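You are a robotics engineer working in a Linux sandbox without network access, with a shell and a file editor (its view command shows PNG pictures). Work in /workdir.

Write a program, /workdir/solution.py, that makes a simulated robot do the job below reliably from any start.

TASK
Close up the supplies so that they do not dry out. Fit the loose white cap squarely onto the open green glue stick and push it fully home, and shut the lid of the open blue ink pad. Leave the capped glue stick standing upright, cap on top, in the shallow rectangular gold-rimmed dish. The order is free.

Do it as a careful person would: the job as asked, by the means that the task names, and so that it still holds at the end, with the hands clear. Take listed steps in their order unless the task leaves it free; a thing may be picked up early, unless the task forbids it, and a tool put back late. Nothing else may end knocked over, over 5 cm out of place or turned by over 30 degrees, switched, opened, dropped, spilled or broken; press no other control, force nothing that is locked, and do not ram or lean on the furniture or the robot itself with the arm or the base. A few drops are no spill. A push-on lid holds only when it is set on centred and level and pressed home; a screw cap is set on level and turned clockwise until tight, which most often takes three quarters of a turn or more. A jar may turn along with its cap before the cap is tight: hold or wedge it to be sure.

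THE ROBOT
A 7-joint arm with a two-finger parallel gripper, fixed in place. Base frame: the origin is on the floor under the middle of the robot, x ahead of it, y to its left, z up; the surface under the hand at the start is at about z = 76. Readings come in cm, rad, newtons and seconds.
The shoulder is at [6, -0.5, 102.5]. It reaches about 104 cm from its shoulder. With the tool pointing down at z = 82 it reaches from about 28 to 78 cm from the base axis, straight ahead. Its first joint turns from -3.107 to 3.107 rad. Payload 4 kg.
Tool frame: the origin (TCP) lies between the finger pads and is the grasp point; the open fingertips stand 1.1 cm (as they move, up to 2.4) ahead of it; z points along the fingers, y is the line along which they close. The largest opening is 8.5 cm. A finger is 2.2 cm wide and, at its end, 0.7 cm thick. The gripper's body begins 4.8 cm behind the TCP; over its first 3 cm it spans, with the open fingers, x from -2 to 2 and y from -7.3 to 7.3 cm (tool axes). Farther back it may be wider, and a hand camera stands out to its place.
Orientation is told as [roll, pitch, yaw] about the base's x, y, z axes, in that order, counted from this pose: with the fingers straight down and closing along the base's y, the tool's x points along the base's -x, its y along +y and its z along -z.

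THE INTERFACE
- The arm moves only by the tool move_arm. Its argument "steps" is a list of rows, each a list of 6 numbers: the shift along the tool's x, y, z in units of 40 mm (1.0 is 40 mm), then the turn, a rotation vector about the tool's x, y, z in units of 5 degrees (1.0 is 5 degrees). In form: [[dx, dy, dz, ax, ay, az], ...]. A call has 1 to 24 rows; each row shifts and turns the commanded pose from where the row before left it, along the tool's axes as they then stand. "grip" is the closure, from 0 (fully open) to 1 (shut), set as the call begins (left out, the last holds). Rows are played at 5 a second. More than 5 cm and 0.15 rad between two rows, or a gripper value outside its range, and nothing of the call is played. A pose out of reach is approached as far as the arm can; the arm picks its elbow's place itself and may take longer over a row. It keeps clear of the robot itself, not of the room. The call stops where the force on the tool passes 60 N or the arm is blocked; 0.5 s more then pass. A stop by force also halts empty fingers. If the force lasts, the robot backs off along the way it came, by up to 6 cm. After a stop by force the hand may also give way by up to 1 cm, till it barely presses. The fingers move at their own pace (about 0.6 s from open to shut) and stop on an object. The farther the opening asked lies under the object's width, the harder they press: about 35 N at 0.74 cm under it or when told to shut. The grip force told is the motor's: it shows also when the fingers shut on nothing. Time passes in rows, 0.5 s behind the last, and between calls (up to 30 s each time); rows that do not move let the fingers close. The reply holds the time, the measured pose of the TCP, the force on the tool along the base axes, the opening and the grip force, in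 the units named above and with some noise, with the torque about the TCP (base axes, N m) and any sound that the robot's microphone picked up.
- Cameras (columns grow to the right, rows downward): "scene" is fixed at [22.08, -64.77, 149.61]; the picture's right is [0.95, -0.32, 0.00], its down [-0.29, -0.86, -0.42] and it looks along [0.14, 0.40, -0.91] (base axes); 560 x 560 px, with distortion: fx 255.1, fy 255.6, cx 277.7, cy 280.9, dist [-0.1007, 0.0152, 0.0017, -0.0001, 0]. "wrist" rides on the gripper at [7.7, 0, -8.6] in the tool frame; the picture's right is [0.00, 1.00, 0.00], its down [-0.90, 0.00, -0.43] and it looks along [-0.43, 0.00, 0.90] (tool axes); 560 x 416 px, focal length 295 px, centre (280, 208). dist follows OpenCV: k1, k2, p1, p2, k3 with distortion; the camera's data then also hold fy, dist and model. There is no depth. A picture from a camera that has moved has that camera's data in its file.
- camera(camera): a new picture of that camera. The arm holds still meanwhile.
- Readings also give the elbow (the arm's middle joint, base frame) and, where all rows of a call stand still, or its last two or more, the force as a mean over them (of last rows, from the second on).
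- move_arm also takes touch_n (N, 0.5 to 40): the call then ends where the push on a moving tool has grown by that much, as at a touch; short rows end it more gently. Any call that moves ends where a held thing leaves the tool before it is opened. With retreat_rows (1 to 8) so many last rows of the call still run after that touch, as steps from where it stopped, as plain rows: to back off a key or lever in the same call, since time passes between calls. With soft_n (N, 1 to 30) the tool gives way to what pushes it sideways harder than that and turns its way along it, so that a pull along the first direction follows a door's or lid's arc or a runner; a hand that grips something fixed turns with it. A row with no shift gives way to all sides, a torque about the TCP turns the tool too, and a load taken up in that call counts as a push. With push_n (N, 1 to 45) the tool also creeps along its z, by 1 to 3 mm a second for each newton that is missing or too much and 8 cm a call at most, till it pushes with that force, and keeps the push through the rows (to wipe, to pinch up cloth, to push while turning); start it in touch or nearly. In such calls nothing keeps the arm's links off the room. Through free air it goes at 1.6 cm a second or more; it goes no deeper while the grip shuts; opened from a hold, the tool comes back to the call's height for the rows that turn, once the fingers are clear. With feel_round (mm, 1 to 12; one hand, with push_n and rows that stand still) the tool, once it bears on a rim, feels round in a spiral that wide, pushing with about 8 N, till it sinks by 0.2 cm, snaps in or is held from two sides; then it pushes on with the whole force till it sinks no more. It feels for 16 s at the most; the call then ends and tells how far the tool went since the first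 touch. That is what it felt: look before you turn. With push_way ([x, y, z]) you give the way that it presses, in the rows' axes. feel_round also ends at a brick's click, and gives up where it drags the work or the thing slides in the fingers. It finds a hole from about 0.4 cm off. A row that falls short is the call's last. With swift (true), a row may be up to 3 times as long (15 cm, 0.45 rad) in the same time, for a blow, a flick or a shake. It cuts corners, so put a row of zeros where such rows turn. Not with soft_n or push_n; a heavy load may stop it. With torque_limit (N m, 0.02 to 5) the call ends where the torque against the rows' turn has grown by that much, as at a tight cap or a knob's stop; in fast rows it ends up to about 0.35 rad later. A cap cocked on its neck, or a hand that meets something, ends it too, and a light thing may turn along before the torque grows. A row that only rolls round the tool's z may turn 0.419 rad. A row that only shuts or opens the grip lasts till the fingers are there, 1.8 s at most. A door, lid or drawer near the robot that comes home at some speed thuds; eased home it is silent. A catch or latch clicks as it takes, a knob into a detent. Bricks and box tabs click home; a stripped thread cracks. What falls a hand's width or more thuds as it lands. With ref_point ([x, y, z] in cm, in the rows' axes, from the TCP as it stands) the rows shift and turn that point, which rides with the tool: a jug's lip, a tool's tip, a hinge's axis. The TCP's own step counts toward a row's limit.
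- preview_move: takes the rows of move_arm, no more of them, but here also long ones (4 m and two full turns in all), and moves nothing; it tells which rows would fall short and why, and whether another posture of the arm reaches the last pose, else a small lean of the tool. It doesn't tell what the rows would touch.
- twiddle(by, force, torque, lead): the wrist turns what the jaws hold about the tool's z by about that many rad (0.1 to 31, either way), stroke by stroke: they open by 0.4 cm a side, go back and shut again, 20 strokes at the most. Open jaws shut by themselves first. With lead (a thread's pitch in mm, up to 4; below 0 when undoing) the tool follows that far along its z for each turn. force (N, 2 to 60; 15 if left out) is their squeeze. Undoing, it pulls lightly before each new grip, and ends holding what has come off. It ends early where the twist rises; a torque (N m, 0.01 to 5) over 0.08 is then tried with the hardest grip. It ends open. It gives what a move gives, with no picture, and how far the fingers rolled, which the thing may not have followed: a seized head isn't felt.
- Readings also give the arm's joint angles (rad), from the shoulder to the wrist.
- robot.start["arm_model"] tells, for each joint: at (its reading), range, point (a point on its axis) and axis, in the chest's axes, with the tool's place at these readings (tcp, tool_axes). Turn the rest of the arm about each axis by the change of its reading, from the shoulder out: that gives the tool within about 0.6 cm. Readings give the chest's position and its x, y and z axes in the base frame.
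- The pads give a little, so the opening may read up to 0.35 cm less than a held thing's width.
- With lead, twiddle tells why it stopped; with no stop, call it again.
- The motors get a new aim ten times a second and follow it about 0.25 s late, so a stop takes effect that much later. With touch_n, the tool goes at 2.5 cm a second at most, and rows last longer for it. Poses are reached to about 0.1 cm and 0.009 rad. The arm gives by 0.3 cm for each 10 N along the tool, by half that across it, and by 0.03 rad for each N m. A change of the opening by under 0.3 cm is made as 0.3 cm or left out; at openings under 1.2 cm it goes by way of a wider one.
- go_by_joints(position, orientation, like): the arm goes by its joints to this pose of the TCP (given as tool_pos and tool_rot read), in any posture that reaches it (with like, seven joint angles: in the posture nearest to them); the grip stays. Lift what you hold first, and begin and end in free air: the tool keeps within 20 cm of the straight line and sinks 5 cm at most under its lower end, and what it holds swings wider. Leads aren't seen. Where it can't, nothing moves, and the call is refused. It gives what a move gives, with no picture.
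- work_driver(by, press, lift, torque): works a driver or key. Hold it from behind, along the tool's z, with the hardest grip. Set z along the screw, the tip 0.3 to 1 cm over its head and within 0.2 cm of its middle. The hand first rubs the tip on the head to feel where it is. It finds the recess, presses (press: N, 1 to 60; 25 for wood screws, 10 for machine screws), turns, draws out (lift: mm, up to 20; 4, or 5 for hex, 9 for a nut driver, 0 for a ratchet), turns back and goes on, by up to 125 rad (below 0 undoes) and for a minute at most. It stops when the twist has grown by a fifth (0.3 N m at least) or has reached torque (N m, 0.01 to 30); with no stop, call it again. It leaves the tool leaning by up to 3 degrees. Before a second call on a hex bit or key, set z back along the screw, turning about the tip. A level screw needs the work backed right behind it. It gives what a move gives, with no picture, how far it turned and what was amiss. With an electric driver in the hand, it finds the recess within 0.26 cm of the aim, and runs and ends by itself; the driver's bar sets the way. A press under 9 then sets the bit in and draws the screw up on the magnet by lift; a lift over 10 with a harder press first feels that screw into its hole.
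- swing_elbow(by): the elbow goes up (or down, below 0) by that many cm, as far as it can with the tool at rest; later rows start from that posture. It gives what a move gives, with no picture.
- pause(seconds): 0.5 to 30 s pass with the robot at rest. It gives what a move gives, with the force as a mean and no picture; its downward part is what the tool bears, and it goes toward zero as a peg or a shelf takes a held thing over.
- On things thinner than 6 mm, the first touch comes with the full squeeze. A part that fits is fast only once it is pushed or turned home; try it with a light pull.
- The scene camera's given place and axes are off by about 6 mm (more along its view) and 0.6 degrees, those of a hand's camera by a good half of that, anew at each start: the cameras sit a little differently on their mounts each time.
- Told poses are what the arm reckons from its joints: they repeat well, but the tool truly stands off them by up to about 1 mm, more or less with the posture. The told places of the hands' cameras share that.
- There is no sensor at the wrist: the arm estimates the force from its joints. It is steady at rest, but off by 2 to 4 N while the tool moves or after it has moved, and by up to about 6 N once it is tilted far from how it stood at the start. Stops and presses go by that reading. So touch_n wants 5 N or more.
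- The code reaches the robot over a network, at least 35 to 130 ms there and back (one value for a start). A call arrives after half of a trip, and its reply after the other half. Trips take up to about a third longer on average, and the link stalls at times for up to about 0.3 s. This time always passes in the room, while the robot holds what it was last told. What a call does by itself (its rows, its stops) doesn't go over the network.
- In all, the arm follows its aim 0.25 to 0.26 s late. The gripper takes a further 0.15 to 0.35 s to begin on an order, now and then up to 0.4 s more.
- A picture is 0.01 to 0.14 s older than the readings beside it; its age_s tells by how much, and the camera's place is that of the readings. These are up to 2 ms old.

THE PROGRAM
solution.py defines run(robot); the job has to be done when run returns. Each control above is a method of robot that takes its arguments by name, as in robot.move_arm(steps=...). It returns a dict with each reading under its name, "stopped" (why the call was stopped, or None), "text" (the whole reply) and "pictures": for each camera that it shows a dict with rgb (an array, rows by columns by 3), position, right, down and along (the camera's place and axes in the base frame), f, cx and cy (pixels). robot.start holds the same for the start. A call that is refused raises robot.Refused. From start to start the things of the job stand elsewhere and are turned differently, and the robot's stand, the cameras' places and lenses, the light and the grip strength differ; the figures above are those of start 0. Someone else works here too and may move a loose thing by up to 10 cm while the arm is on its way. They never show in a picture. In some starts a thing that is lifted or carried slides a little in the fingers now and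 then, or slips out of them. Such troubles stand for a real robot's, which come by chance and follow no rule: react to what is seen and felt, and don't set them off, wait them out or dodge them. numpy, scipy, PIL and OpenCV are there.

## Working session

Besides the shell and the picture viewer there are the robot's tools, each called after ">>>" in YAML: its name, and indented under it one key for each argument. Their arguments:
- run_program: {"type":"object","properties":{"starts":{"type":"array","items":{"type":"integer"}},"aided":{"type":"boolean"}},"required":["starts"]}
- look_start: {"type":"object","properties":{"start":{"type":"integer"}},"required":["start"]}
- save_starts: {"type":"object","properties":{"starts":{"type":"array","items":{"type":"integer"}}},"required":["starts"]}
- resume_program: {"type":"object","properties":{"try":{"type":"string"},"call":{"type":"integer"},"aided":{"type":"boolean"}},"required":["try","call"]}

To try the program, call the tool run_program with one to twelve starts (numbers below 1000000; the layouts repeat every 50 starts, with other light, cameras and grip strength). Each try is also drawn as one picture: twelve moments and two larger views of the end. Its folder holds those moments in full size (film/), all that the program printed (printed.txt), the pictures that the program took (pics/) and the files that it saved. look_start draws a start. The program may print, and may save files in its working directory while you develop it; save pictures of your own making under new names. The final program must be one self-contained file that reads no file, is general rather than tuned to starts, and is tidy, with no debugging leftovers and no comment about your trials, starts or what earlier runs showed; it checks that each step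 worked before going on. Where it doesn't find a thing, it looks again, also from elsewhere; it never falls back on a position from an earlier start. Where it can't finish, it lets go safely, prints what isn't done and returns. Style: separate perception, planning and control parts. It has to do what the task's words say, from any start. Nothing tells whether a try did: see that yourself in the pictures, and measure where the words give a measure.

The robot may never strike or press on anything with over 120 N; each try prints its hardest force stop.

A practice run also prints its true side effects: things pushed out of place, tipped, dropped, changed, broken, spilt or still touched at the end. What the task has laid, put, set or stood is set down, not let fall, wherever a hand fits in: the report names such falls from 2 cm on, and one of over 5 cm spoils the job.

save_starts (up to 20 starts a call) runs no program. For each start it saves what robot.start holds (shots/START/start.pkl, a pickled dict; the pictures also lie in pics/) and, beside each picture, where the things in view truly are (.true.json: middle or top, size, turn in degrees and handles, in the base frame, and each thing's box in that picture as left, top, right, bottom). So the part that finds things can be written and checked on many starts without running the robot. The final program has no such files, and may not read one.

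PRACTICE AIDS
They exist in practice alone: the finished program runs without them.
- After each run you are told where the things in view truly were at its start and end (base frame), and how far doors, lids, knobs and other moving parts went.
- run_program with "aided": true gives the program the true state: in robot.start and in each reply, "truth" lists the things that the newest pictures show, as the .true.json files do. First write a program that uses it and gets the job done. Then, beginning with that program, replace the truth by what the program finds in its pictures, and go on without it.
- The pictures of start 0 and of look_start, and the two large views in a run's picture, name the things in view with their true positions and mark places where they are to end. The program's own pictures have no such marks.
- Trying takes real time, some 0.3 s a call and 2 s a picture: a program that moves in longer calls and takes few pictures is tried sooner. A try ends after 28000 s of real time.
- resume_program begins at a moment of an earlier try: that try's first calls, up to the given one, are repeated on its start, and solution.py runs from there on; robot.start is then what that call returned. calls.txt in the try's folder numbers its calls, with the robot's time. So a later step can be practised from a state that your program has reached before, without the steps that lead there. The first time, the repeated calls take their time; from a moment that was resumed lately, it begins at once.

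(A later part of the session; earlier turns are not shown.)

```bash
cd /workdir; cat src/a_geometry.py src/b_perception.py
```

```text
"""Shut the ink pad, cap the glue stick and stand it in the dish.

Lengths are in cm, angles in rad and forces in N. The file has five parts: geometry, the shapes
of the things, perception (all by the wrist camera), planning, and control.
"""
import collections
import itertools

import cv2
import numpy as np
from scipy.optimize import least_squares
from scipy.spatial.transform import Rotation

# ------------------------------------------------------------------------------------------------
# Geometry
# ------------------------------------------------------------------------------------------------

UP = np.array([0.0, 0.0, 1.0])
FLAT = np.array([1.0, 1.0, 0.0])
DEG = np.pi / 180
TABLE_Z = 76.0

Pose = collections.namedtuple("Pose", "point axes")
Part = collections.namedtuple("Part", "points colour")  # a convex body; a shape is a list of parts


def turn(vector):
    return Rotation.from_rotvec(vector).as_matrix()


def rotation_between(start, end):
    """The rotation vector, in the start's axes, that leads to the end's axes."""
    return Rotation.from_matrix(start.axes.T @ end.axes).as_rotvec()


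def compose(outer, inner):
    return Pose(outer.point + outer.axes @ inner.point, outer.axes @ inner.axes)


def inverse(pose):
    return Pose(-pose.axes.T @ pose.point, pose.axes.T)


def direction(angle):
    return np.array([np.cos(angle), np.sin(angle), 0.0])


def angle_of(vector):
    return np.arctan2(vector[1], vector[0])


def wrap(angle):
    return (angle + np.pi) % (2 * np.pi) - np.pi


def apart(first, second):
    """The distance as seen from above."""
    return np.linalg.norm((first - second)[..., :2], axis=-1)


def ramp(value, low, high):
    return np.clip((value - low) / (high - low), 0.0, 1.0)


def grid(*ranges):
    return np.array(list(itertools.product(*ranges)), float)


def oblong(length, width, corner):
    """Points round a rectangle with rounded corners that is centred on the origin."""
    angles = np.linspace(0.0, np.pi / 2, 9)
    quarter = np.column_stack([length / 2 - corner * (1 - np.cos(angles)),
                               width / 2 - corner * (1 - np.sin(angles))])
    return np.vstack([quarter * signs for signs in ((1, 1), (-1, 1), (-1, -1), (1, -1))])


def prism(outline, low, high, colour=None):
    return Part(np.array([[x, y, z] for z in (low, high) for x, y in outline]), colour)


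def rod(radius, low, high, colour=None):
    return prism(oblong(2 * radius, 2 * radius, radius), low, high, colour)


def block(xs, ys, zs, colour=None):
    return Part(grid(xs, ys, zs), colour)


def moved(shape, pose):
    return [Part(pose.point + part.points @ pose.axes.T, part.colour) for part in shape]


def corners(shape):
    return np.vstack([part.points for part in shape])


def middle(shape, pose):
    points = corners(shape)
    return pose.point + pose.axes @ (points.min(axis=0) + points.max(axis=0)) / 2


# ------------------------------------------------------------------------------------------------
# Shapes. A thing's origin is the middle of its underside as it stands, with z upward.
# ------------------------------------------------------------------------------------------------

CAP_LENGTH = 2.7
CAP_SEAT = 6.65  # height of the cap's mouth on the stick when it is home
GLUE_TOP = 8.3
CAP_SHELL = Part(corners([rod(1.29, 0.0, 2.48), rod(1.09, 2.48, CAP_LENGTH)]), "white")
CAP = [CAP_SHELL, rod(1.0, 0.0, 0.0, "dim")]  # the mouth shows as a dim disc
BARREL = [rod(1.22, 0.0, 0.95, "white"), rod(1.25, 0.95, CAP_SEAT, "green")]
OPEN_STICK = BARREL + [rod(1.03, CAP_SEAT, 7.7, "white"), rod(0.9, 7.7, GLUE_TOP, "white")]
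CAPPED_STICK = BARREL + moved([CAP_SHELL], Pose(CAP_SEAT * UP, np.eye(3)))

# The pad's hinge runs along its x, and the lid comes down toward its +y.
HINGE = np.array([0.0, -3.8, 1.0])
LID_ANGLE = 110 * DEG
LID_THICKNESS = 0.85
LID = [block((-5.2, 5.2), (0.1, 7.5), (0.0, LID_THICKNESS), "black")]
OPEN_PAD = [block((-5.0, 5.0), (-3.5, 3.5), (0.0, 1.0), "black"),
            block((-4.5, 4.5), (-3.0, 3.0), (1.2, 1.3), "blue"),
            *moved(LID, Pose(HINGE, turn([LID_ANGLE, 0.0, 0.0])))]
SHUT_PAD = [block((-5.15, 5.15), (-3.7, 3.7), (1.8, 1.85), "white")]

DISH = [prism(oblong(15.7, 11.1, 1.9), 1.9, 2.0, "white")]
DISH_FLOOR = 0.6
DISH_ROOM = np.array([5.8, 3.5])  # how far from the dish's middle the stick stands flat


def finger_reach(width):
    """How far the fingertips stand ahead of the TCP; they swing forward as they close."""
    return 1.1 + 0.95 * (np.sqrt(5.7 ** 2 - (width / 2 - 0.52) ** 2) - 4.3)


def hand_shape(width):
    """The gripper in the tool frame: exact finger pads, and rough colourless hulls of the rest."""
    tip, gap = finger_reach(width), width / 2
    pad = [(x, y, tip - 3.68 + max(z, 0.0))
           for x, z in oblong(2.2, 7.36, 0.5) for y in (gap, gap + 0.65)]
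    back = [(1.1, gap + 0.75, tip - 0.4), (0.6, gap + 1.5, tip - 0.6), (1.9, gap + 1.9, tip - 4.2),
            (-1.2, gap + 0.2, tip - 3.68), (-1.2, gap, tip - 5.0), (1.9, gap + 1.0, tip - 6.0)]
    links = [(x, y, z) for x in (-2.0, 2.0) for y, z in
             ((gap + 0.5, tip - 4.2), (gap + 3.3, tip - 5.0), (0.9, -7.0), (7.5, -7.0))]
    fingers = [Part(np.array(points) * [1, side, 1], colour) for side in (-1, 1)
               for points, colour in ((pad, "black"), (back, None), (links, None))]
    return fingers + [block((-2.2, 2.2), (-4.5, 4.5), (-8.0, -5.4))]


# ------------------------------------------------------------------------------------------------
# Perception
# ------------------------------------------------------------------------------------------------

Model = collections.namedtuple("Model", "shape key rests")  # key: the colour that marks it out


class Thing(collections.namedtuple("Thing", "shape pose quality")):
    """A shape as it was seen. The quality runs from 0 to 1."""

    @property
    def middle(self):
        return middle(self.shape, self.pose)

    @property
    def axis(self):
        return self.pose.axes[:, 2]

    @property
    def upright(self):
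        return self.axis[2] > 0.9

    @property
    def lying(self):
        return abs(self.axis[2]) < 0.9

    @property
    def parts(self):
        return moved(self.shape, self.pose)


def rests(count, lean=0.0, height=0.0, span=2 * np.pi):
    """Ways in which a shape may rest on a level surface, spread over its turns about z."""
    return [Pose(height * UP, turn(yaw * UP) @ turn([0.0, lean, 0.0]))
            for yaw in np.arange(count) * span / count]


MODELS = {
    "stick": [Model(shape, "green", ways) for shape in (OPEN_STICK, CAPPED_STICK)
              for ways in (rests(1), rests(20, np.pi / 2, 1.27))],
    "cap": [Model(CAP, "white", ways)
            for ways in (rests(1), rests(12, np.pi / 2, 1.29), rests(1, np.pi, CAP_LENGTH))],
    "pad": [Model(OPEN_PAD, "blue", rests(16))],
    "dish": [Model(DISH, "white", rests(10, span=np.pi))],
}
UNKNOWN = 0.5  # the share of every colour where the picture shows nothing
LEAST_QUALITY = {"stick": 0.36, "cap": 0.42, "pad": 0.33, "dish": 0.47}


def smoothed(picture, blur):
    return cv2.GaussianBlur(picture["rgb"].astype(np.float32), (0, 0), blur) + 4


def chroma(image):
    return np.log(image[..., 0] / image[..., 1]), np.log(image[..., 2] / image[..., 1])


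def wood_colour(pictures):
    """The table's colour as this camera renders it; the floor is wooden too, but darker."""
    pixels = np.vstack([smoothed(picture, 2.0)[::4, ::4].reshape(-1, 3) for picture in pictures])
    red, blue = chroma(pixels)
    wood = pixels[(red > 0.0) & (red < 0.5) & (blue > -0.7) & (blue < -0.12)]
    return np.median(wood[wood[:, 1] > 0.85 * np.percentile(wood[:, 1], 80)], axis=0)


def colour_maps(image):
    """How much each pixel is of each colour, for an image that is divided by the wood's colour."""
    red, blue = chroma(image)
    light = np.log(image.mean(axis=2))
    pale = 3.09 * blue - 2.28 * red  # 0 on wood and 1 on white
    green = -0.805 * red - 0.594 * blue  # across that line
    return {
        "white": ramp(pale, 0.15, 0.45) * ramp(pale, 2.0, 1.5) * ramp(abs(green), 0.14, 0.07)
        * ramp(light, -0.9, -0.55),
        "green": ramp(red, -0.10, -0.22) * ramp(green, 0.05, 0.13) * ramp(light, -1.4, -1.1),
        "blue": ramp(blue, 0.5, 0.7) * ramp(red, -0.15, -0.3),
        "black": ramp(light, -0.55, -0.85) * ramp(blue, 0.7, 0.5),
        "dim": ramp(light, -0.1, -0.35),
        "wood": ramp(np.hypot(red, blue), 0.13, 0.08) * ramp(light, -0.8, -0.6),
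    }


def sample(image, pixels, method=cv2.INTER_LINEAR):
    """The image's values at a list or a table of pixels; zero outside it."""
    table = np.float32(pixels if pixels.ndim == 3 else pixels[None])
    values = cv2.remap(image, table[..., 0], table[..., 1], method)
    return values if pixels.ndim == 3 else values[0]


class View:
    """A picture with its camera's pose. What the parts in `cover` hide is left out."""

    def __init__(self, picture, camera, wood, cover=()):
        self.camera = camera
        self.focal = picture["f"]
        self.centre = np.array([picture["cx"], picture["cy"]]) - 0.5
        image = np.float32(smoothed(picture, 0.7) / wood)
        self.size = image.shape[:2]
        self.visible = np.float32(self.paint(cover)[0] < 0)
        self.colours = {name: share * self.visible for name, share in colour_maps(image).items()}
        self.pyramids = {name: [share + UNKNOWN * (1 - self.visible)] for name, share in self.colours.items()}
        for levels in self.pyramids.values():
            for _ in range(3):
                levels.append(cv2.pyrDown(levels[-1]))
        red, green, blue = cv2.split(image)
        self.tones = cv2.merge([(red + green + blue) / 3, 2 * (red - green), 2 * (blue - green)])

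    def project(self, points):
        local = (points - self.camera.point) @ self.camera.axes
        return self.centre + self.focal * local[..., :2] / np.maximum(local[..., 2:], 0.5)

    def on_level(self, pixels, z):
        """Where the rays of these pixels come down to the height z."""
        axes, origin = self.camera.axes, self.camera.point
        rays = (pixels - self.centre) / self.focal @ axes[:, :2].T + axes[:, 2]
        return origin + rays * (z - origin[2]) / np.minimum(rays[..., 2:], -0.05)

    def share(self, colour, points):
        """How much of a colour the picture shows at these points."""
        return sample(self.colours[colour], self.project(points)).mean()

    def paint(self, parts, origin=(0, 0), size=None, scale=1):
        """The number of the part that each pixel would show (else -1), and each part's outline."""
        owner = np.full(size or self.size, -1, np.int16)
        outlines = {}
        distances = [np.linalg.norm(part.points.mean(axis=0) - self.camera.point) for part in parts]
        for index in np.argsort(distances)[::-1]:
            pixels = self.project(parts[index].points) / scale - origin
            outlines[index] = cv2.convexHull(np.float32(pixels), returnPoints=False).ravel()
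            polygon = np.int32(np.round(16 * pixels[outlines[index]]))
            cv2.fillConvexPoly(owner, polygon, int(index), shift=4)
        return owner, outlines


def outline_points(view, parts):
    """Points on the visible outlines of the coloured parts, and their normals in the picture."""
    owner, outlines = view.paint(parts)
    colourless = [index for index, part in enumerate(parts) if part.colour is None]
    points, normals = [], []
    for index in set(outlines) - set(colourless):
        ring = parts[index].points[outlines[index]]
        sides = np.linalg.norm(view.project(np.roll(ring, -1, axis=0)) - view.project(ring), axis=1)
        starts, length = np.cumsum(sides) - sides, max(sides.sum(), 4.0)
        marks = np.arange(0.0, length, max(2.0, length / 120))
        before, here, after = (
            np.column_stack([np.interp(marks + shift, starts, axis, period=length)
                             for axis in ring.T]) for shift in (-0.7, 0.0, 0.7))
        pixels = view.project(here)
        outward = (view.project(after) - view.project(before))[:, ::-1] * [1, -1]
        outward /= np.linalg.norm(outward, axis=1, keepdims=True) + 1e-9
        inner, outer = (sample(owner + 1, pixels + shift * outward, cv2.INTER_NEAREST) - 1
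                        for shift in (-1, 2))
        seen = ((inner == index) & ~np.isin(outer, colourless)
                & (sample(view.visible, pixels + 2 * outward) > 0.99))
        points.append(here[seen])
        normals.append(outward[seen])
    return np.vstack(points), np.vstack(normals)


def nearest_edges(view, pixels, normals, reach):
    """How far along each normal the clearest edge lies, and how clear it is (0 to 1)."""
    offsets = np.arange(-reach - 0.75, reach + 0.76, 0.25)
    across = pixels[:, None] + offsets[:, None] * normals[:, None]
    along = (normals[:, ::-1] * [1, -1])[:, None]
    profile = sum(sample(view.tones, across + shift * along) for shift in (-1.5, 0.0, 1.5)) / 3
    steps = np.linalg.norm(profile[:, 6:] - profile[:, :-6], axis=2)
    offsets = offsets[3:-3]
    best = np.argmax(steps * (1 - 0.3 * (offsets / reach) ** 2), axis=1)
    strength = steps[np.arange(len(best)), best] * (abs(offsets[best]) < reach)
    return offsets[best], ramp(strength, 0.04, 0.16)


def refine(views, shape, pose, spread, frame=np.eye(3), reaches=(5, 3, 2, 2)):
    """Draw a shape's outline onto the pictures' edges, which are sought within `reaches` pixels.

    `spread` tells how unsure the pose is along and about the axes of `frame`; 0 holds it fixed.
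    The result's quality is the share of the outline that lies on an edge.
    """
    free = np.flatnonzero(spread)

    def posed(values):
        change = np.zeros(6)
        change[free] = values * np.asarray(spread)[free]
        return Pose(pose.point + frame @ change[:3], turn(frame @ change[3:]) @ pose.axes)

    def misses(values):
        trial = posed(values)
        return np.concatenate([
            np.sum((view.project(trial.point + local @ trial.axes.T) - edges) * normals, axis=1)
            for view, local, edges, normals in matches])

    def cost(values):
        gaps = misses(values) / (0.3 * reach)
        return np.append(np.sign(gaps) * np.sqrt(weights * np.log1p(gaps ** 2)), 1.5 * values)

    best = np.zeros(len(free))
    for reach in reaches:
        now, matches, weights = posed(best), [], []
        for view in views:
            points, normals = outline_points(view, moved(shape, now))
            if len(points) < 10:
                return Thing(shape, now, 0.0)
            offsets, clearness = nearest_edges(view, view.project(points), normals, reach)
            edges = view.project(points) + offsets[:, None] * normals
            matches.append((view, (points - now.point) @ now.axes, edges, normals))
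            weights = np.append(weights, clearness)
        best = least_squares(cost, best, max_nfev=12).x
    return Thing(shape, posed(best), np.mean(weights * (abs(misses(best)) < 1.0)))


def match_colours(view, model, pose, leeway):
    """Slide a shape over its level, by up to `leeway`, to where the picture's colours fit best."""
    parts, centre = moved(model.shape, pose), middle(model.shape, pose)
    pixels = view.project(corners(parts))
    level = int(np.log2(np.clip(np.ptp(pixels, axis=0).min() / 20, 1, 8)))
    scale = 2 ** level
    extent = np.ptp(pixels, axis=0) / scale
    if extent.max() > 200:
        return Thing(model.shape, pose, 0.0)
    window = int(np.ceil(leeway * view.focal / np.linalg.norm(centre - view.camera.point) / scale))
    rim = int(max(2, round(0.12 * extent.min())))
    origin = np.floor(pixels.min(axis=0) / scale).astype(int) - rim - 1
    size = np.ceil(extent).astype(int) + 2 * rim + 3
    owner, _ = view.paint(parts, origin, tuple(size[::-1]), scale)
    cut = np.float32([[1, 0, window - origin[0]], [0, 1, window - origin[1]]])
    scores = weights = 0.0
    for colour in {part.colour for part in parts}:
        inside = np.float32([part.colour == colour for part in parts] + [False])[owner]
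        kernel, weight = inside / max(inside.sum(), 40), min(inside.sum() / 40, 1.0)
        if colour == model.key:
            brush = cv2.getStructuringElement(cv2.MORPH_ELLIPSE, (2 * rim + 1, 2 * rim + 1))
            around = cv2.dilate(inside, brush) - inside
            kernel, weight = 2 * (kernel - around / max(around.sum(), 40)), 2.0
        patch = cv2.warpAffine(view.pyramids[colour][level], cut, tuple(size + 2 * window),
                               borderValue=UNKNOWN)
        scores, weights = scores + cv2.matchTemplate(patch, kernel, cv2.TM_CCORR), weights + weight
    _, score, _, place = cv2.minMaxLoc(scores / weights)
    found = view.on_level(view.project(centre) + (np.array(place) - window) * scale, centre[2])
    return Thing(model.shape, Pose(pose.point + found - centre, pose.axes), score)


def fit(view, model, pose, leeway):
    """Fit a model near a pose, first by its colours and then by its edges."""
    spread = [1.0, 1.0, 0.0, 0.0, 0.0, 0.2 if len(model.rests) > 1 else 0.0]
    rough = match_colours(view, model, pose, leeway)
    fine = refine([view], model.shape, rough.pose, spread, reaches=(8, 5, 3, 2, 2))
    return fine._replace(quality=fine.quality * match_colours(view, model, fine.pose, 0.05).quality)


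def best_of(things):
    return max(things, key=lambda thing: thing.quality, default=None)


def search(view, model, floor, near, radius):
    """The likeliest few places of a model that rests on the level `floor`, within a circle."""
    extent = np.ptp(corners(model.shape), axis=0).max()
    cell = max(2.5, extent / 3)
    marked = np.argwhere(cv2.blur(view.colours[model.key], (5, 5))[::2, ::2] > 0.5)[:, ::-1] * 2.0
    spots = view.on_level(marked, floor + middle(model.shape, model.rests[0])[2])
    spots = spots[apart(spots, near) < radius]
    guesses = []
    for spot in np.unique(np.round(spots[:, :2] / cell), axis=0) * cell:
        poses = [Pose(np.append(spot - middle(model.shape, rest)[:2], floor) + rest.point, rest.axes)
                 for rest in model.rests]
        guesses.append(best_of(match_colours(view, model, pose, 0.7 * cell) for pose in poses))
    found = []
    for guess in sorted(guesses, key=lambda guess: -guess.quality):
        distinct = all(apart(guess.middle, other.middle) > extent / 2 for other in found)
        if guess.quality > 0.25 and distinct and len(found) < 4:
            found.append(fit(view, model, guess.pose, 1.0))
    return found


def triangulate(views, thing):
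    """How a thing rests, from several sides: it may lie on or lean against something else."""
    centre = middle(thing.shape, Pose(np.zeros(3), np.eye(3)))
    shape = moved(thing.shape, Pose(-centre, np.eye(3)))
    along = direction(angle_of(thing.axis))
    frame = np.column_stack([along, np.cross(UP, along), UP])
    ray = views[0].camera.point - thing.middle
    fits = []
    for height in (0.0, 0.4, 1.2, 2.0, 2.8):
        pitch = 0.2 if height and thing.shape is not CAP else 0.0
        if thing.shape is CAP:
            ways = [rest.axes for model in MODELS["cap"] for rest in model.rests]
        else:
            ways = [turn(lean * frame[:, 1]) @ thing.pose.axes for lean in {0.0, -1.5 * pitch, 1.5 * pitch}]
        fits += [refine(views, shape, Pose(thing.middle + height * ray / ray[2], axes),
                        [1.0, 1.0, min(height, 0.5), 0.0, pitch, 0.2], frame, (8, 5, 3, 2, 2))
                 for axes in ways]
        if best_of(fits).quality > 0.8:
            break
    best = best_of(fits)
    return Thing(thing.shape, compose(best.pose, Pose(-centre, np.eye(3))), best.quality)


def mouth_checked(view, cap):
    """The cap, turned end for end if need be: its open end shows dimmer than the rim round it."""
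    sight = view.camera.point - cap.middle
    facing = sight @ cap.axis / np.linalg.norm(sight)
    end = cap.pose.point + CAP_LENGTH * (facing > 0) * cap.axis
    across = np.cross(cap.axis, sight + 1e-6)
    across /= np.linalg.norm(across)

    def light(radius, angles):
        ring = np.outer(np.cos(angles), across) + np.outer(np.sin(angles), np.cross(across, cap.axis))
        return np.median(sample(view.tones, view.project(end + radius * ring))[:, 0])

    sides = grid((0.0, np.pi), np.linspace(-0.5, 0.5, 7)).sum(axis=1)
    hollow = light(0.5, np.arange(16) * np.pi / 8) < 0.85 * light(1.14, sides)
    if abs(facing) < 0.25 or hollow == (facing < 0):
        return cap
    return cap._replace(pose=compose(cap.pose, Pose(CAP_LENGTH * UP, turn([0.0, np.pi, 0.0]))))


def model_of(name, thing):
    """The model for the state in which a thing was seen."""
    return min((model for model in MODELS[name] if model.shape is thing.shape),
               key=lambda model: abs(model.rests[0].axes[2, 2] - thing.axis[2]))


def overlaps(view, thing, other):
    """Whether the middle of a thing lies within another thing's outline in the picture."""
    owner, _ = view.paint(other.parts)
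    return sample(owner + 1, view.project(thing.middle[None]), cv2.INTER_NEAREST)[0] > 0


def find_mount(pictures, told, wood, width):
    """The camera's true pose in the tool frame, from where the finger pads show; else None."""
    spread = [0.4, 0.4, 0.6, 0.001, 0.001, 0.005]
    hand = best_of(
        refine([view], hand_shape(width), Pose(depth * told.axes[:, 2], np.eye(3)), spread,
               told.axes, (24, 12, 6, 3, 2, 2))
        for view in (View(picture, told, wood) for picture in pictures)
        for depth in (0.0, -0.7, 0.7))
    return compose(inverse(hand.pose), told) if hand.quality > 0.7 else None


def fit_in_hand(view, tool, held, earlier_up):
    """A held thing as it now sits in the tool frame. It may have swung in the pads and slid down,
    also while `earlier_up` (in the tool frame) still pointed up."""
    across = tool.axes[:, 1]
    pads = Pose(tool.point + 0.8 * tool.axes[:, 2], tool.axes)
    inner = compose(inverse(pads), compose(tool, held.pose))
    shape = moved(held.shape, inner)
    swing = 0.01 if held.shape is CAP else 0.08  # the cap is too short to show a small swing
    earlier = tool.axes @ earlier_up
    fits = []
    for up in [UP] if earlier[2] > 0.9 else [UP, earlier, (UP + earlier) / np.linalg.norm(UP + earlier)]:
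        frame = np.column_stack([np.cross(across, up), across, up])
        for drop, lean in grid(np.arange(0.0, 2.1, 0.5), (0.0, -1.5 * swing, 1.5 * swing)):
            thing = refine([view], shape, Pose(pads.point - drop * up, turn(lean * across) @ pads.axes),
                           [0.08, 0.05, 0.4, 0.0, swing, 0.0], frame, (9, 5, 2, 2))
            if (thing.pose.point - pads.point) @ up < 0.4:
                fits.append(thing)
    slid = best_of(fits)
    same = refine([view], shape, pads, [0.04, 0.05, 0.04, 0.0, 0.008, 0.0], pads.axes, (2, 2))
    if slid and slid.quality > max(0.4, same.quality + 0.12):
        return Thing(held.shape, compose(inverse(tool), compose(slid.pose, inner)), slid.quality)
    return held._replace(quality=same.quality)


def stick_hangs_from(view, cap, stood):
    """Whether the stick shows under a lifted cap rather than at the pose where it stood."""
    spread, reaches = [0.12, 0.12, 0.0, 0.0, 0.0, 0.0], (3, 2, 2)
    foot = compose(cap, Pose(-CAP_SEAT * UP, np.eye(3)))
    return (refine([view], BARREL, foot, spread, reaches=reaches).quality
            > max(0.3, refine([view], BARREL, stood, spread, reaches=reaches).quality))


def shut_pad(view, pad):
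    """The pad if its lid's label lies flat over the base and no ink shows, else None."""
    model = Model(SHUT_PAD, "white", rests(8, span=np.pi))
    for top in [fit(view, model, pad.pose, 1.5), *search(view, model, TABLE_Z, pad.middle, 14.0)]:
        ink = top.pose.point + grid(range(-4, 5), range(-3, 4), [1.3]) @ top.pose.axes.T
        if top.quality > 0.3 and view.share("white", ink) > 0.5 and view.share("blue", ink) < 0.2:
            return top
    return None


def places_in_dish(view, dish):
    """Places on the dish's floor, those first that are near its middle and clear of trinkets."""
    xs, ys = np.meshgrid(np.arange(-64, 65) / 10, np.arange(-42, 43) / 10)
    floor = dish.pose.point + np.dstack([xs, ys, np.full(xs.shape, DISH_FLOOR)]) @ dish.pose.axes.T
    light = sample(view.tones, view.project(floor))[..., 0] + 0.01
    plain = cv2.resize(cv2.medianBlur(light[::4, ::4].copy(), 5), light.shape[::-1])
    marks = np.minimum(4 * abs(light / plain - 1), 1.5) ** 2
    cost = cv2.GaussianBlur(marks, (0, 0), 14) + 0.003 * (xs ** 2 + 2 * ys ** 2)
    inner = (abs(xs) < DISH_ROOM[0] - 1.5) & (abs(ys) < DISH_ROOM[1] - 1.4)
    places = []
    for place in floor[inner][np.argsort(cost[inner])]:
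        if all(apart(place, other) > 1.5 for other in places):
            places.append(place)
    return places


def in_dish(point, dish):
    return np.all(abs((point - dish.pose.point) @ dish.pose.axes)[:2] < DISH_ROOM + 0.6)


class TableMap:
    """Where the table was bare when it was last seen."""
    CELL = 0.5
    CORNER = np.array([-30.0, -100.0])

    def __init__(self):
        xs, ys = np.meshgrid(np.arange(260), np.arange(400))
        self.points = np.dstack([self.CORNER + self.CELL * np.dstack([xs, ys]),
                                 np.full(xs.shape, TABLE_Z)])
        self.bare = np.zeros(xs.shape, np.float32)

    def update(self, view):
        pixels = view.project(self.points)
        seen = (sample(view.visible, pixels) > 0.99) & (apart(self.points, view.camera.point) < 35)
        self.bare[seen] = sample(view.colours["wood"], pixels)[seen]

    def vacate(self, point):
        self.bare[apart(self.points, point) < 3.5] = 1.0

    def clutter(self, points):
        """The share of these points that are not over bare table."""
        return 1 - sample(self.bare, (points[:, :2] - self.CORNER) / self.CELL).mean()

    def free_places(self, anchors):
        """Bare places and the room round each. Lying between the anchors, they are on the table."""
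        room = self.CELL * cv2.distanceTransform(
            np.uint8(cv2.medianBlur(self.bare, 3) > 0.5), cv2.DIST_L2, 3)
        between = np.zeros(room.shape, np.uint8)
        cells = np.int32((np.array(anchors)[:, :2] - self.CORNER) / self.CELL)
        cv2.fillConvexPoly(between, cv2.convexHull(cells), 1)
        free = ((between > 0) & (room > 2.5))[::4, ::4]
        return self.points[::4, ::4][free], room[::4, ::4][free]
```

```bash
cd /workdir; cat src/c_planning.py; cat dev.py; cat sc_move.py; cat sv.py; cat lg.sh; cat mk.sh
```

```text
# ------------------------------------------------------------------------------------------------
# Planning
# ------------------------------------------------------------------------------------------------

SHOULDER = np.array([6.0, 0.0, 102.5])
UPPER_ARM, FOREARM, WRIST_TO_TCP = 42.1, 31.4, 31.0
FULL_WIDTH = 8.52
GRASP_WIDTH = 5.1
HELD_WIDTH = 2.6
TIP_GRASP = 1.6  # how far ahead of the TCP a low thing is held, so that the fingers clear the table
ABOVE_TALL_THINGS = TABLE_Z + 10.3
ABOVE_CLUTTER = TABLE_Z + 6.0
FREE_AIR = TABLE_Z + 22.0
SIDE_GRASP_RADIUS = 58.0  # nearer to the shoulder, the arm can't fold enough for a flat grasp


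class Aim(collections.namedtuple("Aim", "point heading tilt")):
    """A pose of the TCP with level jaws. The camera's side faces `heading`, and the fingers lean
    that way by `tilt` from straight down."""

    @property
    def axes(self):
        x = np.cos(self.tilt) * direction(self.heading) + np.sin(self.tilt) * UP
        z = np.sin(self.tilt) * direction(self.heading) - np.cos(self.tilt) * UP
        return np.column_stack([x, np.cross(z, x), z])

    def shifted(self, by):
        return self._replace(point=self.point + by)

    def raised(self, by):
        return self.shifted(by * UP)

    def at_height(self, z):
        return self.raised(z - self.point[2])

    def backed(self, by):
        return self.shifted(-by * self.axes[:, 2])


# Where a held thing is to rest: the point under its middle, the hand's heading, and the angle by
# which the thing's axis leans from upright toward that heading.
Place = collections.namedtuple("Place", "point heading lean")


def bearing(point):
    return angle_of(point - SHOULDER)


def heading_twist(point, heading):
    return wrap(heading - bearing(point))


def round_shoulder(angle, radius, z):
    return SHOULDER * FLAT + radius * direction(angle) + z * UP


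def survey_ring(angles, radius, z, tilt):
    return [Aim(round_shoulder(angle * DEG, radius, z), angle * DEG, tilt * DEG) for angle in angles]


FIRST_SURVEY = survey_ring((30, -10, -50), 42.0, 106.0, 30)
NEAR_SURVEY = (survey_ring((-35, 0, 35), 50.0, 106.0, 32) + survey_ring((60, 20, -20, -60), 36, 106, 15))
FAR_SURVEY = survey_ring((-45, -75, -10, 25, 60), 48.0, 112.0, 45)


def posture(aim):
    """The joint angles for an aim, with the elbow up and the wrist least twisted; None if the aim
    is out of reach or leaves a joint near its end."""
    _, across, fingers = aim.axes.T
    wrist = aim.point - WRIST_TO_TCP * fingers - SHOULDER
    span, out = np.linalg.norm(wrist), np.hypot(*wrist[:2])
    if not 26.0 < span < 72.3 or out < 15.0:
        return None
    rise = np.arctan2(wrist[2], out) + np.arccos(
        (UPPER_ARM ** 2 + span ** 2 - FOREARM ** 2) / (2 * UPPER_ARM * span))
    upper = np.cos(rise) * direction(angle_of(wrist)) + np.sin(rise) * UP
    fore = (wrist - UPPER_ARM * upper) / FOREARM
    left = direction(angle_of(wrist) + np.pi / 2)
    under = np.cross(left, fore)
    roll = np.arctan(fingers @ left / (fingers @ under + 1e-9))
    bend = np.arctan2(fingers @ (np.cos(roll) * under + np.sin(roll) * left), fingers @ fore)
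    untwisted = np.sin(roll) * under - np.cos(roll) * left
    twist = np.arctan2(np.cross(across, untwisted) @ fingers, across @ untwisted)
    if abs(bend) > 1.95 or abs(twist) > 2.85:
        return None
    angles = angle_of(wrist), np.pi / 2 - rise, 0.0, np.arccos(upper @ fore), -roll, bend, twist
    return [float(angle) for angle in angles]


def reachable(aim):
    return posture(aim) is not None


def within_reach(aim):
    """An aim, drawn toward or away from the shoulder as far as is needed to bring it in reach."""
    outward = direction(bearing(aim.point))
    shifted = (aim.shifted(by * outward) for by in sorted(range(-24, 25), key=abs))
    return next(filter(reachable, shifted), aim)


def aloft(aim):
    return within_reach(aim.at_height(max(FREE_AIR, aim.point[2])))


def hand_boxes(width):
    """Boxes round the fingers, their links, the gripper's body and the camera, in the tool frame."""
    tip, gap = finger_reach(min(width, HELD_WIDTH)), width / 2
    return np.array([[(-1.1, -gap - 1.4, -2.0), (1.1, gap + 1.4, tip)],
                     [(-2.0, -gap - 3.3, -5.0), (2.0, gap + 3.3, -1.8)],
                     [(-2.0, -7.3, -8.0), (2.0, 7.3, -4.8)],
                     [(-4.5, -4.5, -WRIST_TO_TCP), (4.5, 4.5, -7.8)],
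                     [(2.0, -3.0, -19.0), (10.3, 3.0, -7.0)]])


def solid_points(things):
    """Points that fill the parts of these things, to keep the hand away from."""
    shares = np.linspace(0.0, 1.0, 7)[:, None, None]
    clouds = [np.array([[0.0, 0.0, 0.0]])]
    for part in itertools.chain.from_iterable(thing.parts for thing in things):
        points = part.points[::max(1, len(part.points) // 16)]
        first, second = np.triu_indices(len(points), 1)
        clouds.append((shares * points[first] + (1 - shares) * points[second]).reshape(-1, 3))
    return np.unique(np.round(np.vstack(clouds) / 0.3), axis=0) * 0.3


def clearance(aims, width, obstacles):
    """The least gap from the hand at any of these aims to the obstacle points, or from its body
    to the table."""
    boxes = hand_boxes(width)
    gaps = []
    for aim in aims:
        local = ((obstacles - aim.point) @ aim.axes)[:, None]
        outside = np.maximum(np.maximum(boxes[:, 0] - local, local - boxes[:, 1]), 0.0)
        gaps.append(np.linalg.norm(outside, axis=2).min())
        gaps.append(aim.point[2] + (boxes[1:] * aim.axes[2]).min(axis=1).sum(axis=1).min() - TABLE_Z)
    return min(gaps)


def ranked(options, width, obstacles):
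    """Of (cost, aims, choice) options the choices that are in reach and clear, the best first."""
    rated = []
    for cost, aims, choice in options:
        if all(reachable(aim) for aim in aims):
            gap = clearance(aims, width, obstacles)
            if gap > 0.4:
                rated.append((cost - min(gap, 2.5), choice))
    return [choice for _, choice in sorted(rated, key=lambda pair: pair[0])]


def headings_round(point, widest, step=15):
    """(cost, heading) pairs to either side of the arm's own direction toward a point."""
    return [(abs(swing) / 90, bearing(point) + swing * DEG)
            for swing in range(-widest, widest + 1, step)]


def camera_on(point, distance, tilt, swing, mount):
    """The aim that shows a point from a distance, in the part of the picture above the fingers."""
    sight = mount.axes @ [0.0, -np.sin(14 * DEG), np.cos(14 * DEG)]
    aim = Aim(point, bearing(point) + swing * DEG, tilt * DEG)
    return aim.shifted(-aim.axes @ (mount.point + distance * sight))


def lookouts(point, mount):
    """Aims that show the surroundings of a point from different sides."""
    sides = ((45, 0), (-10, 0), (35, 55), (-15, -60), (60, 0), (20, 0))
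    return list(filter(reachable, (camera_on(point, 33.0, *side, mount) for side in sides)))


def viewpoint(point, line, mount):
    """The aim that shows a point from near by, as nearly along a line as the arm allows."""
    def merit(aim):
        return abs((compose(aim, mount).point - point) @ line) - abs(heading_twist(point, aim.heading))

    sides = grid((-25, -10, 12, 22, 32, 45), range(-120, 121, 30))
    aims = [camera_on(point, 27.0, *side, mount) for side in sides]
    return max(aims, key=lambda aim: merit(aim) + 100 * reachable(aim))


def route(start, goal, height):
    """Aims that lead up to a height, round the shoulder at the smaller radius, and to the goal.
    The wrist untwists early and twists late, which keeps it from flipping over."""
    first, last = (np.array([bearing(aim.point), apart(aim.point, SHOULDER), max(aim.point[2], height),
                             heading_twist(aim.point, aim.heading), aim.tilt])
                   for aim in (start, goal))
    swing = abs(last[0] - first[0])
    inward = min(swing / (30 * DEG), 1.0) * max(max(first[1], last[1]) - max(min(first[1], last[1]), 60), 0)
    count = 2 + int(max(swing, abs(last[3] - first[3])) / (20 * DEG))
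    aims = []
    for share in np.linspace(0.0, 1.0, count):
        twisting = np.clip(2 * share - (abs(last[3]) > abs(first[3])), 0.0, 1.0)
        angle, radius, z, twist, tilt = first + [share, share, share, twisting, share] * (last - first)
        radius -= min(inward * share * (1 - share), max(radius - 55.0, 0.0))
        aims.append(within_reach(Aim(round_shoulder(angle, radius, z), angle + twist, tilt)))
    return aims + [goal]


def grasp_option(cost, point, depth, heading, tilt, table, width=GRASP_WIDTH):
    """An option of closing the fingers on a point, `depth` ahead of the TCP."""
    grasp = Aim(point, heading, tilt).backed(depth)
    if point[2] < TABLE_Z + 4.0:
        sides = np.array([-1.0, -0.7, 0.7, 1.0]) * (width / 2 + 0.8)
        cost += 3 * table.clutter(grasp.point + grid((-1, 0, 1), sides, [2.0]) @ grasp.axes.T)
        grasp = grasp.raised(0.25 * abs(np.sin(tilt)))  # a leaning finger's corner hangs lower
    return cost, [grasp, grasp.backed(4.0), grasp.backed(8.0), grasp.backed(8.0).raised(4.0)], grasp


def placing(held, place):
    """The aim at which a held thing rests at a place."""
    aim = Aim(np.zeros(3), place.heading,
              wrap(np.arctan2(held.axis[0], -held.axis[2]) - place.lean))
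    thing = held._replace(pose=compose(aim, held.pose))
    return aim.shifted(place.point - thing.middle * FLAT - corners(thing.parts)[:, 2].min() * UP)


def held_by(grasp, thing):
    """A thing in the tool frame once the fingers have closed and so centred it."""
    local = thing._replace(pose=compose(inverse(grasp), thing.pose))
    square = Pose(np.zeros(3), turn([0.0, np.arctan2(local.axis[0], local.axis[2]), 0.0]))
    return thing._replace(pose=square._replace(point=local.middle * [1, 0, 1] - middle(thing.shape, square)))


def lean_of(grasp, thing):
    return np.arctan2(thing.axis @ direction(grasp.heading), thing.axis[2])


def cap_grasps(cap, stick, table, obstacles):
    """Grasps of the standing cap, as steep as will still reach the top of the stick."""
    top = stick.pose.point + (CAP_SEAT + 5.5) * UP
    tilts = [tilt * DEG for tilt in (0, 18, 35, 50)
             if reachable(Aim(top + direction(bearing(top)), bearing(top), tilt * DEG).backed(TIP_GRASP))]
    return ranked([grasp_option(cost + 4 * tilt, cap.middle, TIP_GRASP, heading, tilt, table)
                   for tilt in tilts for cost, heading in headings_round(cap.middle, 105)],
                  GRASP_WIDTH, obstacles)


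def seats(held, stick, obstacles):
    """Places for the held cap on the stick, best where nothing blocks the camera's view."""
    seat = stick.pose.point + CAP_SEAT * UP
    options = []
    for cost, heading in headings_round(seat, 105):
        place = Place(seat, heading, 0.0)
        aim = placing(held, place)
        sight = obstacles[obstacles[:, 2] > TABLE_Z + 3.0]
        blocked = np.any(apart(sight, seat + 3.0 * direction(heading)) < 2.2)
        options.append((cost + 2 * blocked, [aim, aim.raised(4.0)], place))
    return ranked(options, HELD_WIDTH + 1.5, obstacles)


def body_grasps(stick, dish, table, obstacles):
    """Grasps of the standing stick from the side, flat enough to reach out to the dish."""
    point = stick.pose.point + 5.4 * UP
    goal = dish.pose.point + 8.0 * UP
    tilts = [tilt * DEG for tilt in (60, 70)]
    beyond = [not reachable(Aim(goal, bearing(goal), tilt)) for tilt in tilts]
    return ranked([grasp_option(cost + 3 * tilt + 2 * far, point, 0.55, heading, tilt, table)
                   for tilt, far in zip(tilts, beyond) for cost, heading in headings_round(point, 45)],
                  GRASP_WIDTH, obstacles)


def top_grasps(stick, table, obstacles):
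    """Grasps of the standing stick by its cap, from above."""
    point = stick.pose.point + (CAP_SEAT + CAP_LENGTH / 2) * UP
    return ranked([grasp_option(cost + 4 * tilt * DEG, point, TIP_GRASP, heading, tilt * DEG, table)
                   for tilt in (0, 18, 35, 50) for cost, heading in headings_round(point, 105)],
                  GRASP_WIDTH, obstacles)


def righting_grasps(thing, table, obstacles):
    """(grasp, opening, lean at which to set it down) for a fallen thing.

    Where one turn of the hand can't stand it up, it is first laid down where that is possible.
    If no square grasp is in reach, wide jaws come down askew and turn the thing as they close.
    """
    def options(headings, offsets, width):
        for (cost, heading), offset, tilt in itertools.product(headings, offsets, (-30, -24, 0, 20, 40, 50, 60)):
            cost, aims, grasp = grasp_option(
                cost + abs(heading_twist(thing.middle, heading)) / 2 + abs(tilt) / 40 + abs(offset) / 3,
                thing.middle + offset * thing.axis, TIP_GRASP, heading, tilt * DEG, table, width)
            leans = [0.0] * (width == GRASP_WIDTH and offset == 0) + [np.pi / 2, -np.pi / 2]
            for lean in leans:
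                if -31 * DEG < placing(held_by(grasp, thing), Place(UP, 0.0, lean)).tilt < 67 * DEG:
                    yield cost + 3 * abs(lean), aims, (grasp, width, lean)
                    break

    def skewed(*skews):
        return [(abs(skew) / 20, angle_of(thing.axis) + (half + skew) * DEG) for half in (0, 180) for skew in skews]

    if thing.axis[2] < -0.9:
        return ranked(options(headings_round(thing.middle, 105), [0], GRASP_WIDTH), GRASP_WIDTH, obstacles)
    offsets, skews = ([0], (-25, 25)) if thing.shape is CAP else ([0, -2.5, 2.5], (-20, 20, -40, 40))
    return (ranked(options(skewed(0), offsets, GRASP_WIDTH), GRASP_WIDTH, obstacles)
            + ranked(options(skewed(*skews), offsets, 7.8), 7.8, obstacles))


def handy_places(held, lean, origin, table, anchors, obstacles):
    """Places on the bare table at an easy reach. A lying thing is laid across the arm's direction."""
    points, room = table.free_places(anchors)
    costs = (abs(apart(points, SHOULDER) - SIDE_GRASP_RADIUS - 3) / 2 + apart(points, origin) / 15
             - np.minimum(room, 7) / 2)
    options = []
    for index in np.argsort(costs)[:20]:
        point = points[index]
        if apart(obstacles, point).min() > 5.0:
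            for cost, heading in headings_round(point, 90, 180 if lean else 30):
                place = Place(point, heading, lean)
                aim = placing(held, place)
                options.append((costs[index] + cost, [aim, aim.backed(6.0), aim.raised(8.0)], place))
    return ranked(options, GRASP_WIDTH, obstacles)


def dish_places(held, points, obstacles):
    options = []
    for rank, point in enumerate(points):
        for cost, heading in headings_round(point, 30):
            place = Place(point, heading, 0.0)
            aim = placing(held, place)
            options.append((rank + cost, [aim, aim.raised(3.0)], place))
    return ranked(options, GRASP_WIDTH, obstacles)


def lid_strokes(pad, obstacles):
    """Strokes in which the shut fingertips come down behind the lid and follow it over its hinge."""
    along, ahead = pad.pose.axes[:, 0], pad.pose.axes[:, 1]
    hinge = pad.pose.point + pad.pose.axes @ HINGE
    tips = grid((-1.1, 1.1), (-0.7, 0.7), [finger_reach(0.0)])

    def on_lid(hand, angle, gap):
        outward = np.cos(angle) * ahead + np.sin(angle) * UP
        normal = np.cos(angle) * UP - np.sin(angle) * ahead
        leading = min(tips @ hand.axes.T, key=lambda tip: tip @ normal)
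        return hand.shifted(6.0 * outward + (LID_THICKNESS + gap) * normal - leading)

    options = []
    lid = solid_points([pad])
    for swing, tilt, side in grid(range(-135, 181, 45), (35, 15), (0.0, -2.5, 2.5)):
        hand = Aim(hinge + side * along, angle_of(ahead) + swing * DEG, tilt * DEG)
        behind = on_lid(hand, LID_ANGLE, 2.0)
        stroke = [behind.raised(6.0), behind]
        stroke += [on_lid(hand, angle, 0.05) for angle in np.linspace(LID_ANGLE, 0.0, 12)]
        twist = abs(heading_twist(hinge, hand.heading))
        if clearance(stroke[:2], 0.0, lid) > 0.2:
            options.append((abs(swing) / 80 + twist ** 2 / 2 + abs(side) / 8 - tilt / 60, stroke, stroke))
    return ranked(options, 0.0, obstacles)




# ---- development wrapper ----
import time, traceback, functools, builtins, pickle, os
_LOG = open('log.txt', 'w')
def L(*a): builtins.print(*a, file=_LOG, flush=True)
_run = run
TN = {'stick': 'glue stick', 'cap': 'glue stick cap', 'pad': 'blue ink pad', 'dish': 'gold-rimmed dish'}
KNOWN = {'stopped','text','pictures','truth','time_s','tool_pos','tool_rot','wrist_force','moment','width','finger_force','joint angles','elbow','chest position','chest axes','mean force','heard',"joints allow a turn about the tool's z of"}
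class Spy:
    def __init__(s, robot): s._r = robot; s.truth = {}; s.n = 0; s.t = 0; s.npic = 0; s._upd(robot.start)
    def _upd(s, d):
        for t in d.get('truth') or []: s.truth[t['name']] = t
        s.t = d.get('time_s', s.t)
    def __getattr__(s, k):
        f = getattr(s._r, k)
        if k in ('start', 'Refused'): return f
        def call(**kw):
            d = f(**kw); s.n += 1; s._upd(d)
            if k == 'camera': s.npic += 1
            elif k == 'preview_move':
                if 'would fall short' in d: L('    preview', d['would fall short'][:150])
            else:
                L('    #%d %s n=%d' % (s.n, k[:4], len(kw.get('steps', []))), {a: (round(b, 2) if isinstance(b, float) else b) for a, b in kw.items() if a in ('grip', 'touch_n')} or '', d['tool_pos'], 'F', d['wrist_force'], 'w', d['width'], d['finger_force'], 'q', np.round(d['joint angles'], 1).tolist(), 't', d['time_s'], (d['stopped'] or '')[:60], d.get('heard') or '', {a: str(b)[:200] for a, b in d.items() if a not in KNOWN} or '')
            return d
        return call
def _desc(t): return '%s q%.2f mid %s ax %s' % ({id(CAP): 'cap', id(OPEN_STICK): 'open', id(CAPPED_STICK): 'capped', id(OPEN_PAD): 'openpad', id(SHUT_PAD): 'shutpad', id(DISH): 'dish'}[id(t.shape)], t.quality, t.middle.round(2), t.axis.round(2))
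def _truth(job, name):
    t = job.robot.truth.get(TN[name]); return '' if not t else 'TRUE %s tilt %s' % (t['centre'], t.get('tilt'))
SHOTS = []
def instrument():
    for n in ('survey', 'shut_lid', 'check_lid', 'fit_cap', 'stand_up', 'carry_to_dish', 'press_loose_cap', 'pick', 'locate', 'lower_onto', 'let_go', 'free_hand', 'hover_over_stick', 'centre_cap', 'press_home', 'recheck', 'take_by_cap', 'examine'):
        def wrapf(f, n=n):
            def g(self, *a):
                L('>', n, *[x for x in a if isinstance(x, str)])
                try: r = f(self, *a)
                except Exception as e: L('< %s raised %r' % (n, e)); raise
                if n in ('lower_onto', 'press_home') or (r is None and n in ('centre_cap', 'recheck', 'examine')): L('< %s %s' % (n, r))
                return r
            return g
        if hasattr(Job, n): setattr(Job, n, wrapf(getattr(Job, n)))
    note = Job.note
    def note2(self, name, thing): L('  note', name, _desc(thing), _truth(self, name)); return note(self, name, thing)
    Job.note = note2
    view_of = Job.view_of
    def view2(self, picture, tool):
        b = self.held; v = view_of(self, picture, tool)
        SHOTS.append(dict(picture=picture, tool=tool, width=self.arm.width, wood=self.wood, mount=self.mount, truth=dict(self.robot.truth), held=None if not b else (self.held_name, tuple(b.pose)), n=self.robot.n))
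        SHOTS[-1]['tool'] = tuple(tool); SHOTS[-1]['mount'] = tuple(self.mount)
        L('  shot', len(SHOTS) - 1, ('held ' + _desc(self.held_in_room()) + (' SLID' if self.held.pose is not b.pose else '') + ' ' + _truth(self, self.held_name)) if b else '')
        return v
    Job.view_of = view2
def run(robot):
    instrument(); spy = Spy(robot); t0 = time.process_time()
    try:
        if 'scenario' in globals(): scenario(spy)
        _run(spy)
    except Exception: L(traceback.format_exc()); builtins.print(traceback.format_exc()[-200:])
    finally:
        pickle.dump(SHOTS, open('shots.pkl', 'wb')); builtins.print('t=%.0f calls=%d pics=%d cpu=%.0f' % (spy.t, spy.n, spy.npic, time.process_time() - t0))

# ---- practice scenario: believe things to be elsewhere, and let the cap go early once ----
def scenario(spy):
    rng = np.random.default_rng(int(spy.start['pictures']['wrist']['rgb'].sum()))
    todo = {'pad', 'cap', 'hover', 'side', 'dish', 'loose'}
    def shift(job, name):
        t = job.seen[name]; d = rng.uniform(2, 10) * direction(rng.uniform(0, 6.28)); L('SHIFT', name, d.round(1))
        job.seen[name] = t._replace(pose=Pose(t.pose.point + d, turn(rng.uniform(-.3, .3) * UP) @ t.pose.axes)); return job.seen[name]
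    loc = Job.locate
    def locate(self, name):
        t, v = loc(self, name)
        key = {'pad': 'pad', 'cap': 'cap', 'stick': 'side' if self.cap_home else None, 'dish': 'dish' if self.held else None}[name]
        if key in todo: todo.remove(key); t = shift(self, name)
        return t, v
    Job.locate = locate
    hov = Job.hover_over_stick
    def hover(self):
        if 'hover' in todo: todo.remove('hover'); shift(self, 'stick')
        return hov(self)
    Job.hover_over_stick = hover
    ph = Job.press_home
    def press(self, aim):
        if 'loose' in todo:
            todo.remove('loose'); L('LOOSE'); self.arm.push([aim.raised(rng.uniform(.9, 2.2))], .4)
            self.arm.play([Arm.REST], grip=.6); self.arm.push([])
        return ph(self, aim)
    Job.press_home = press
import sys, pickle, glob, numpy as np, cv2
sys.path.insert(0,'/workdir')
from main import *
def load(run):
    d = glob.glob('/workdir/runs/%s*'%run)[0]
    return pickle.load(open(d+'/shots.pkl','rb'))
def cam(s): return compose(Pose(*s['tool']), Pose(*s['mount']))
def view(s, cover=()): return View(s['picture'], cam(s), s['wood'], cover)
def draw(img, v, parts, org, sc, col):
    for p in parts:
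        px = (v.project(p.points)+0.5-org)*sc
        h = cv2.convexHull(np.float32(px))
        cv2.polylines(img, [np.int32(h*16)], True, col, 1, cv2.LINE_AA, 4)
def crop(s, centre, half=70, sc=3, things=()):
    v = view(s); c = np.int32(v.project(np.array(centre))); org = c-half
    im = cv2.warpAffine(s['picture']['rgb'], np.float32([[1,0,-org[0]],[0,1,-org[1]]]), (2*half,2*half))
    im = cv2.resize(im, None, fx=sc, fy=sc, interpolation=cv2.INTER_CUBIC)
    for parts, col in things: draw(im, v, parts, org, sc, col)
    return im
def sheet(ims, cols, out):
    h = max(i.shape[0] for i in ims); w = max(i.shape[1] for i in ims)
    S = np.zeros((h*((len(ims)+cols-1)//cols), w*cols, 3), np.uint8)
    for k,i in enumerate(ims): S[k//cols*h:k//cols*h+i.shape[0], k%cols*w:k%cols*w+i.shape[1]] = i
    cv2.imwrite('/workdir/v/'+out, S[...,::-1])
#!/bin/sh
# compact log: lg.sh RUNGLOB
for d in runs/$1*; do echo "== $d"; grep -v "^    #" $d/log.txt | grep -v "^  shot [0-9]* $" | grep -v "^> recheck" | sed 's/ax \[0\. 0\. 1\.\]//; s/  */ /g' | cut -c1-150; done
#!/bin/sh
cd /workdir; cat src/a_geometry.py src/b_perception.py src/c_planning.py src/d_control.py > main.py
if [ "$1" = final ]; then cp main.py solution.py; else cat main.py dev.py $1 > solution.py; fi
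python -c "import ast;ast.parse(open('solution.py').read())"; wc -l main.py
```

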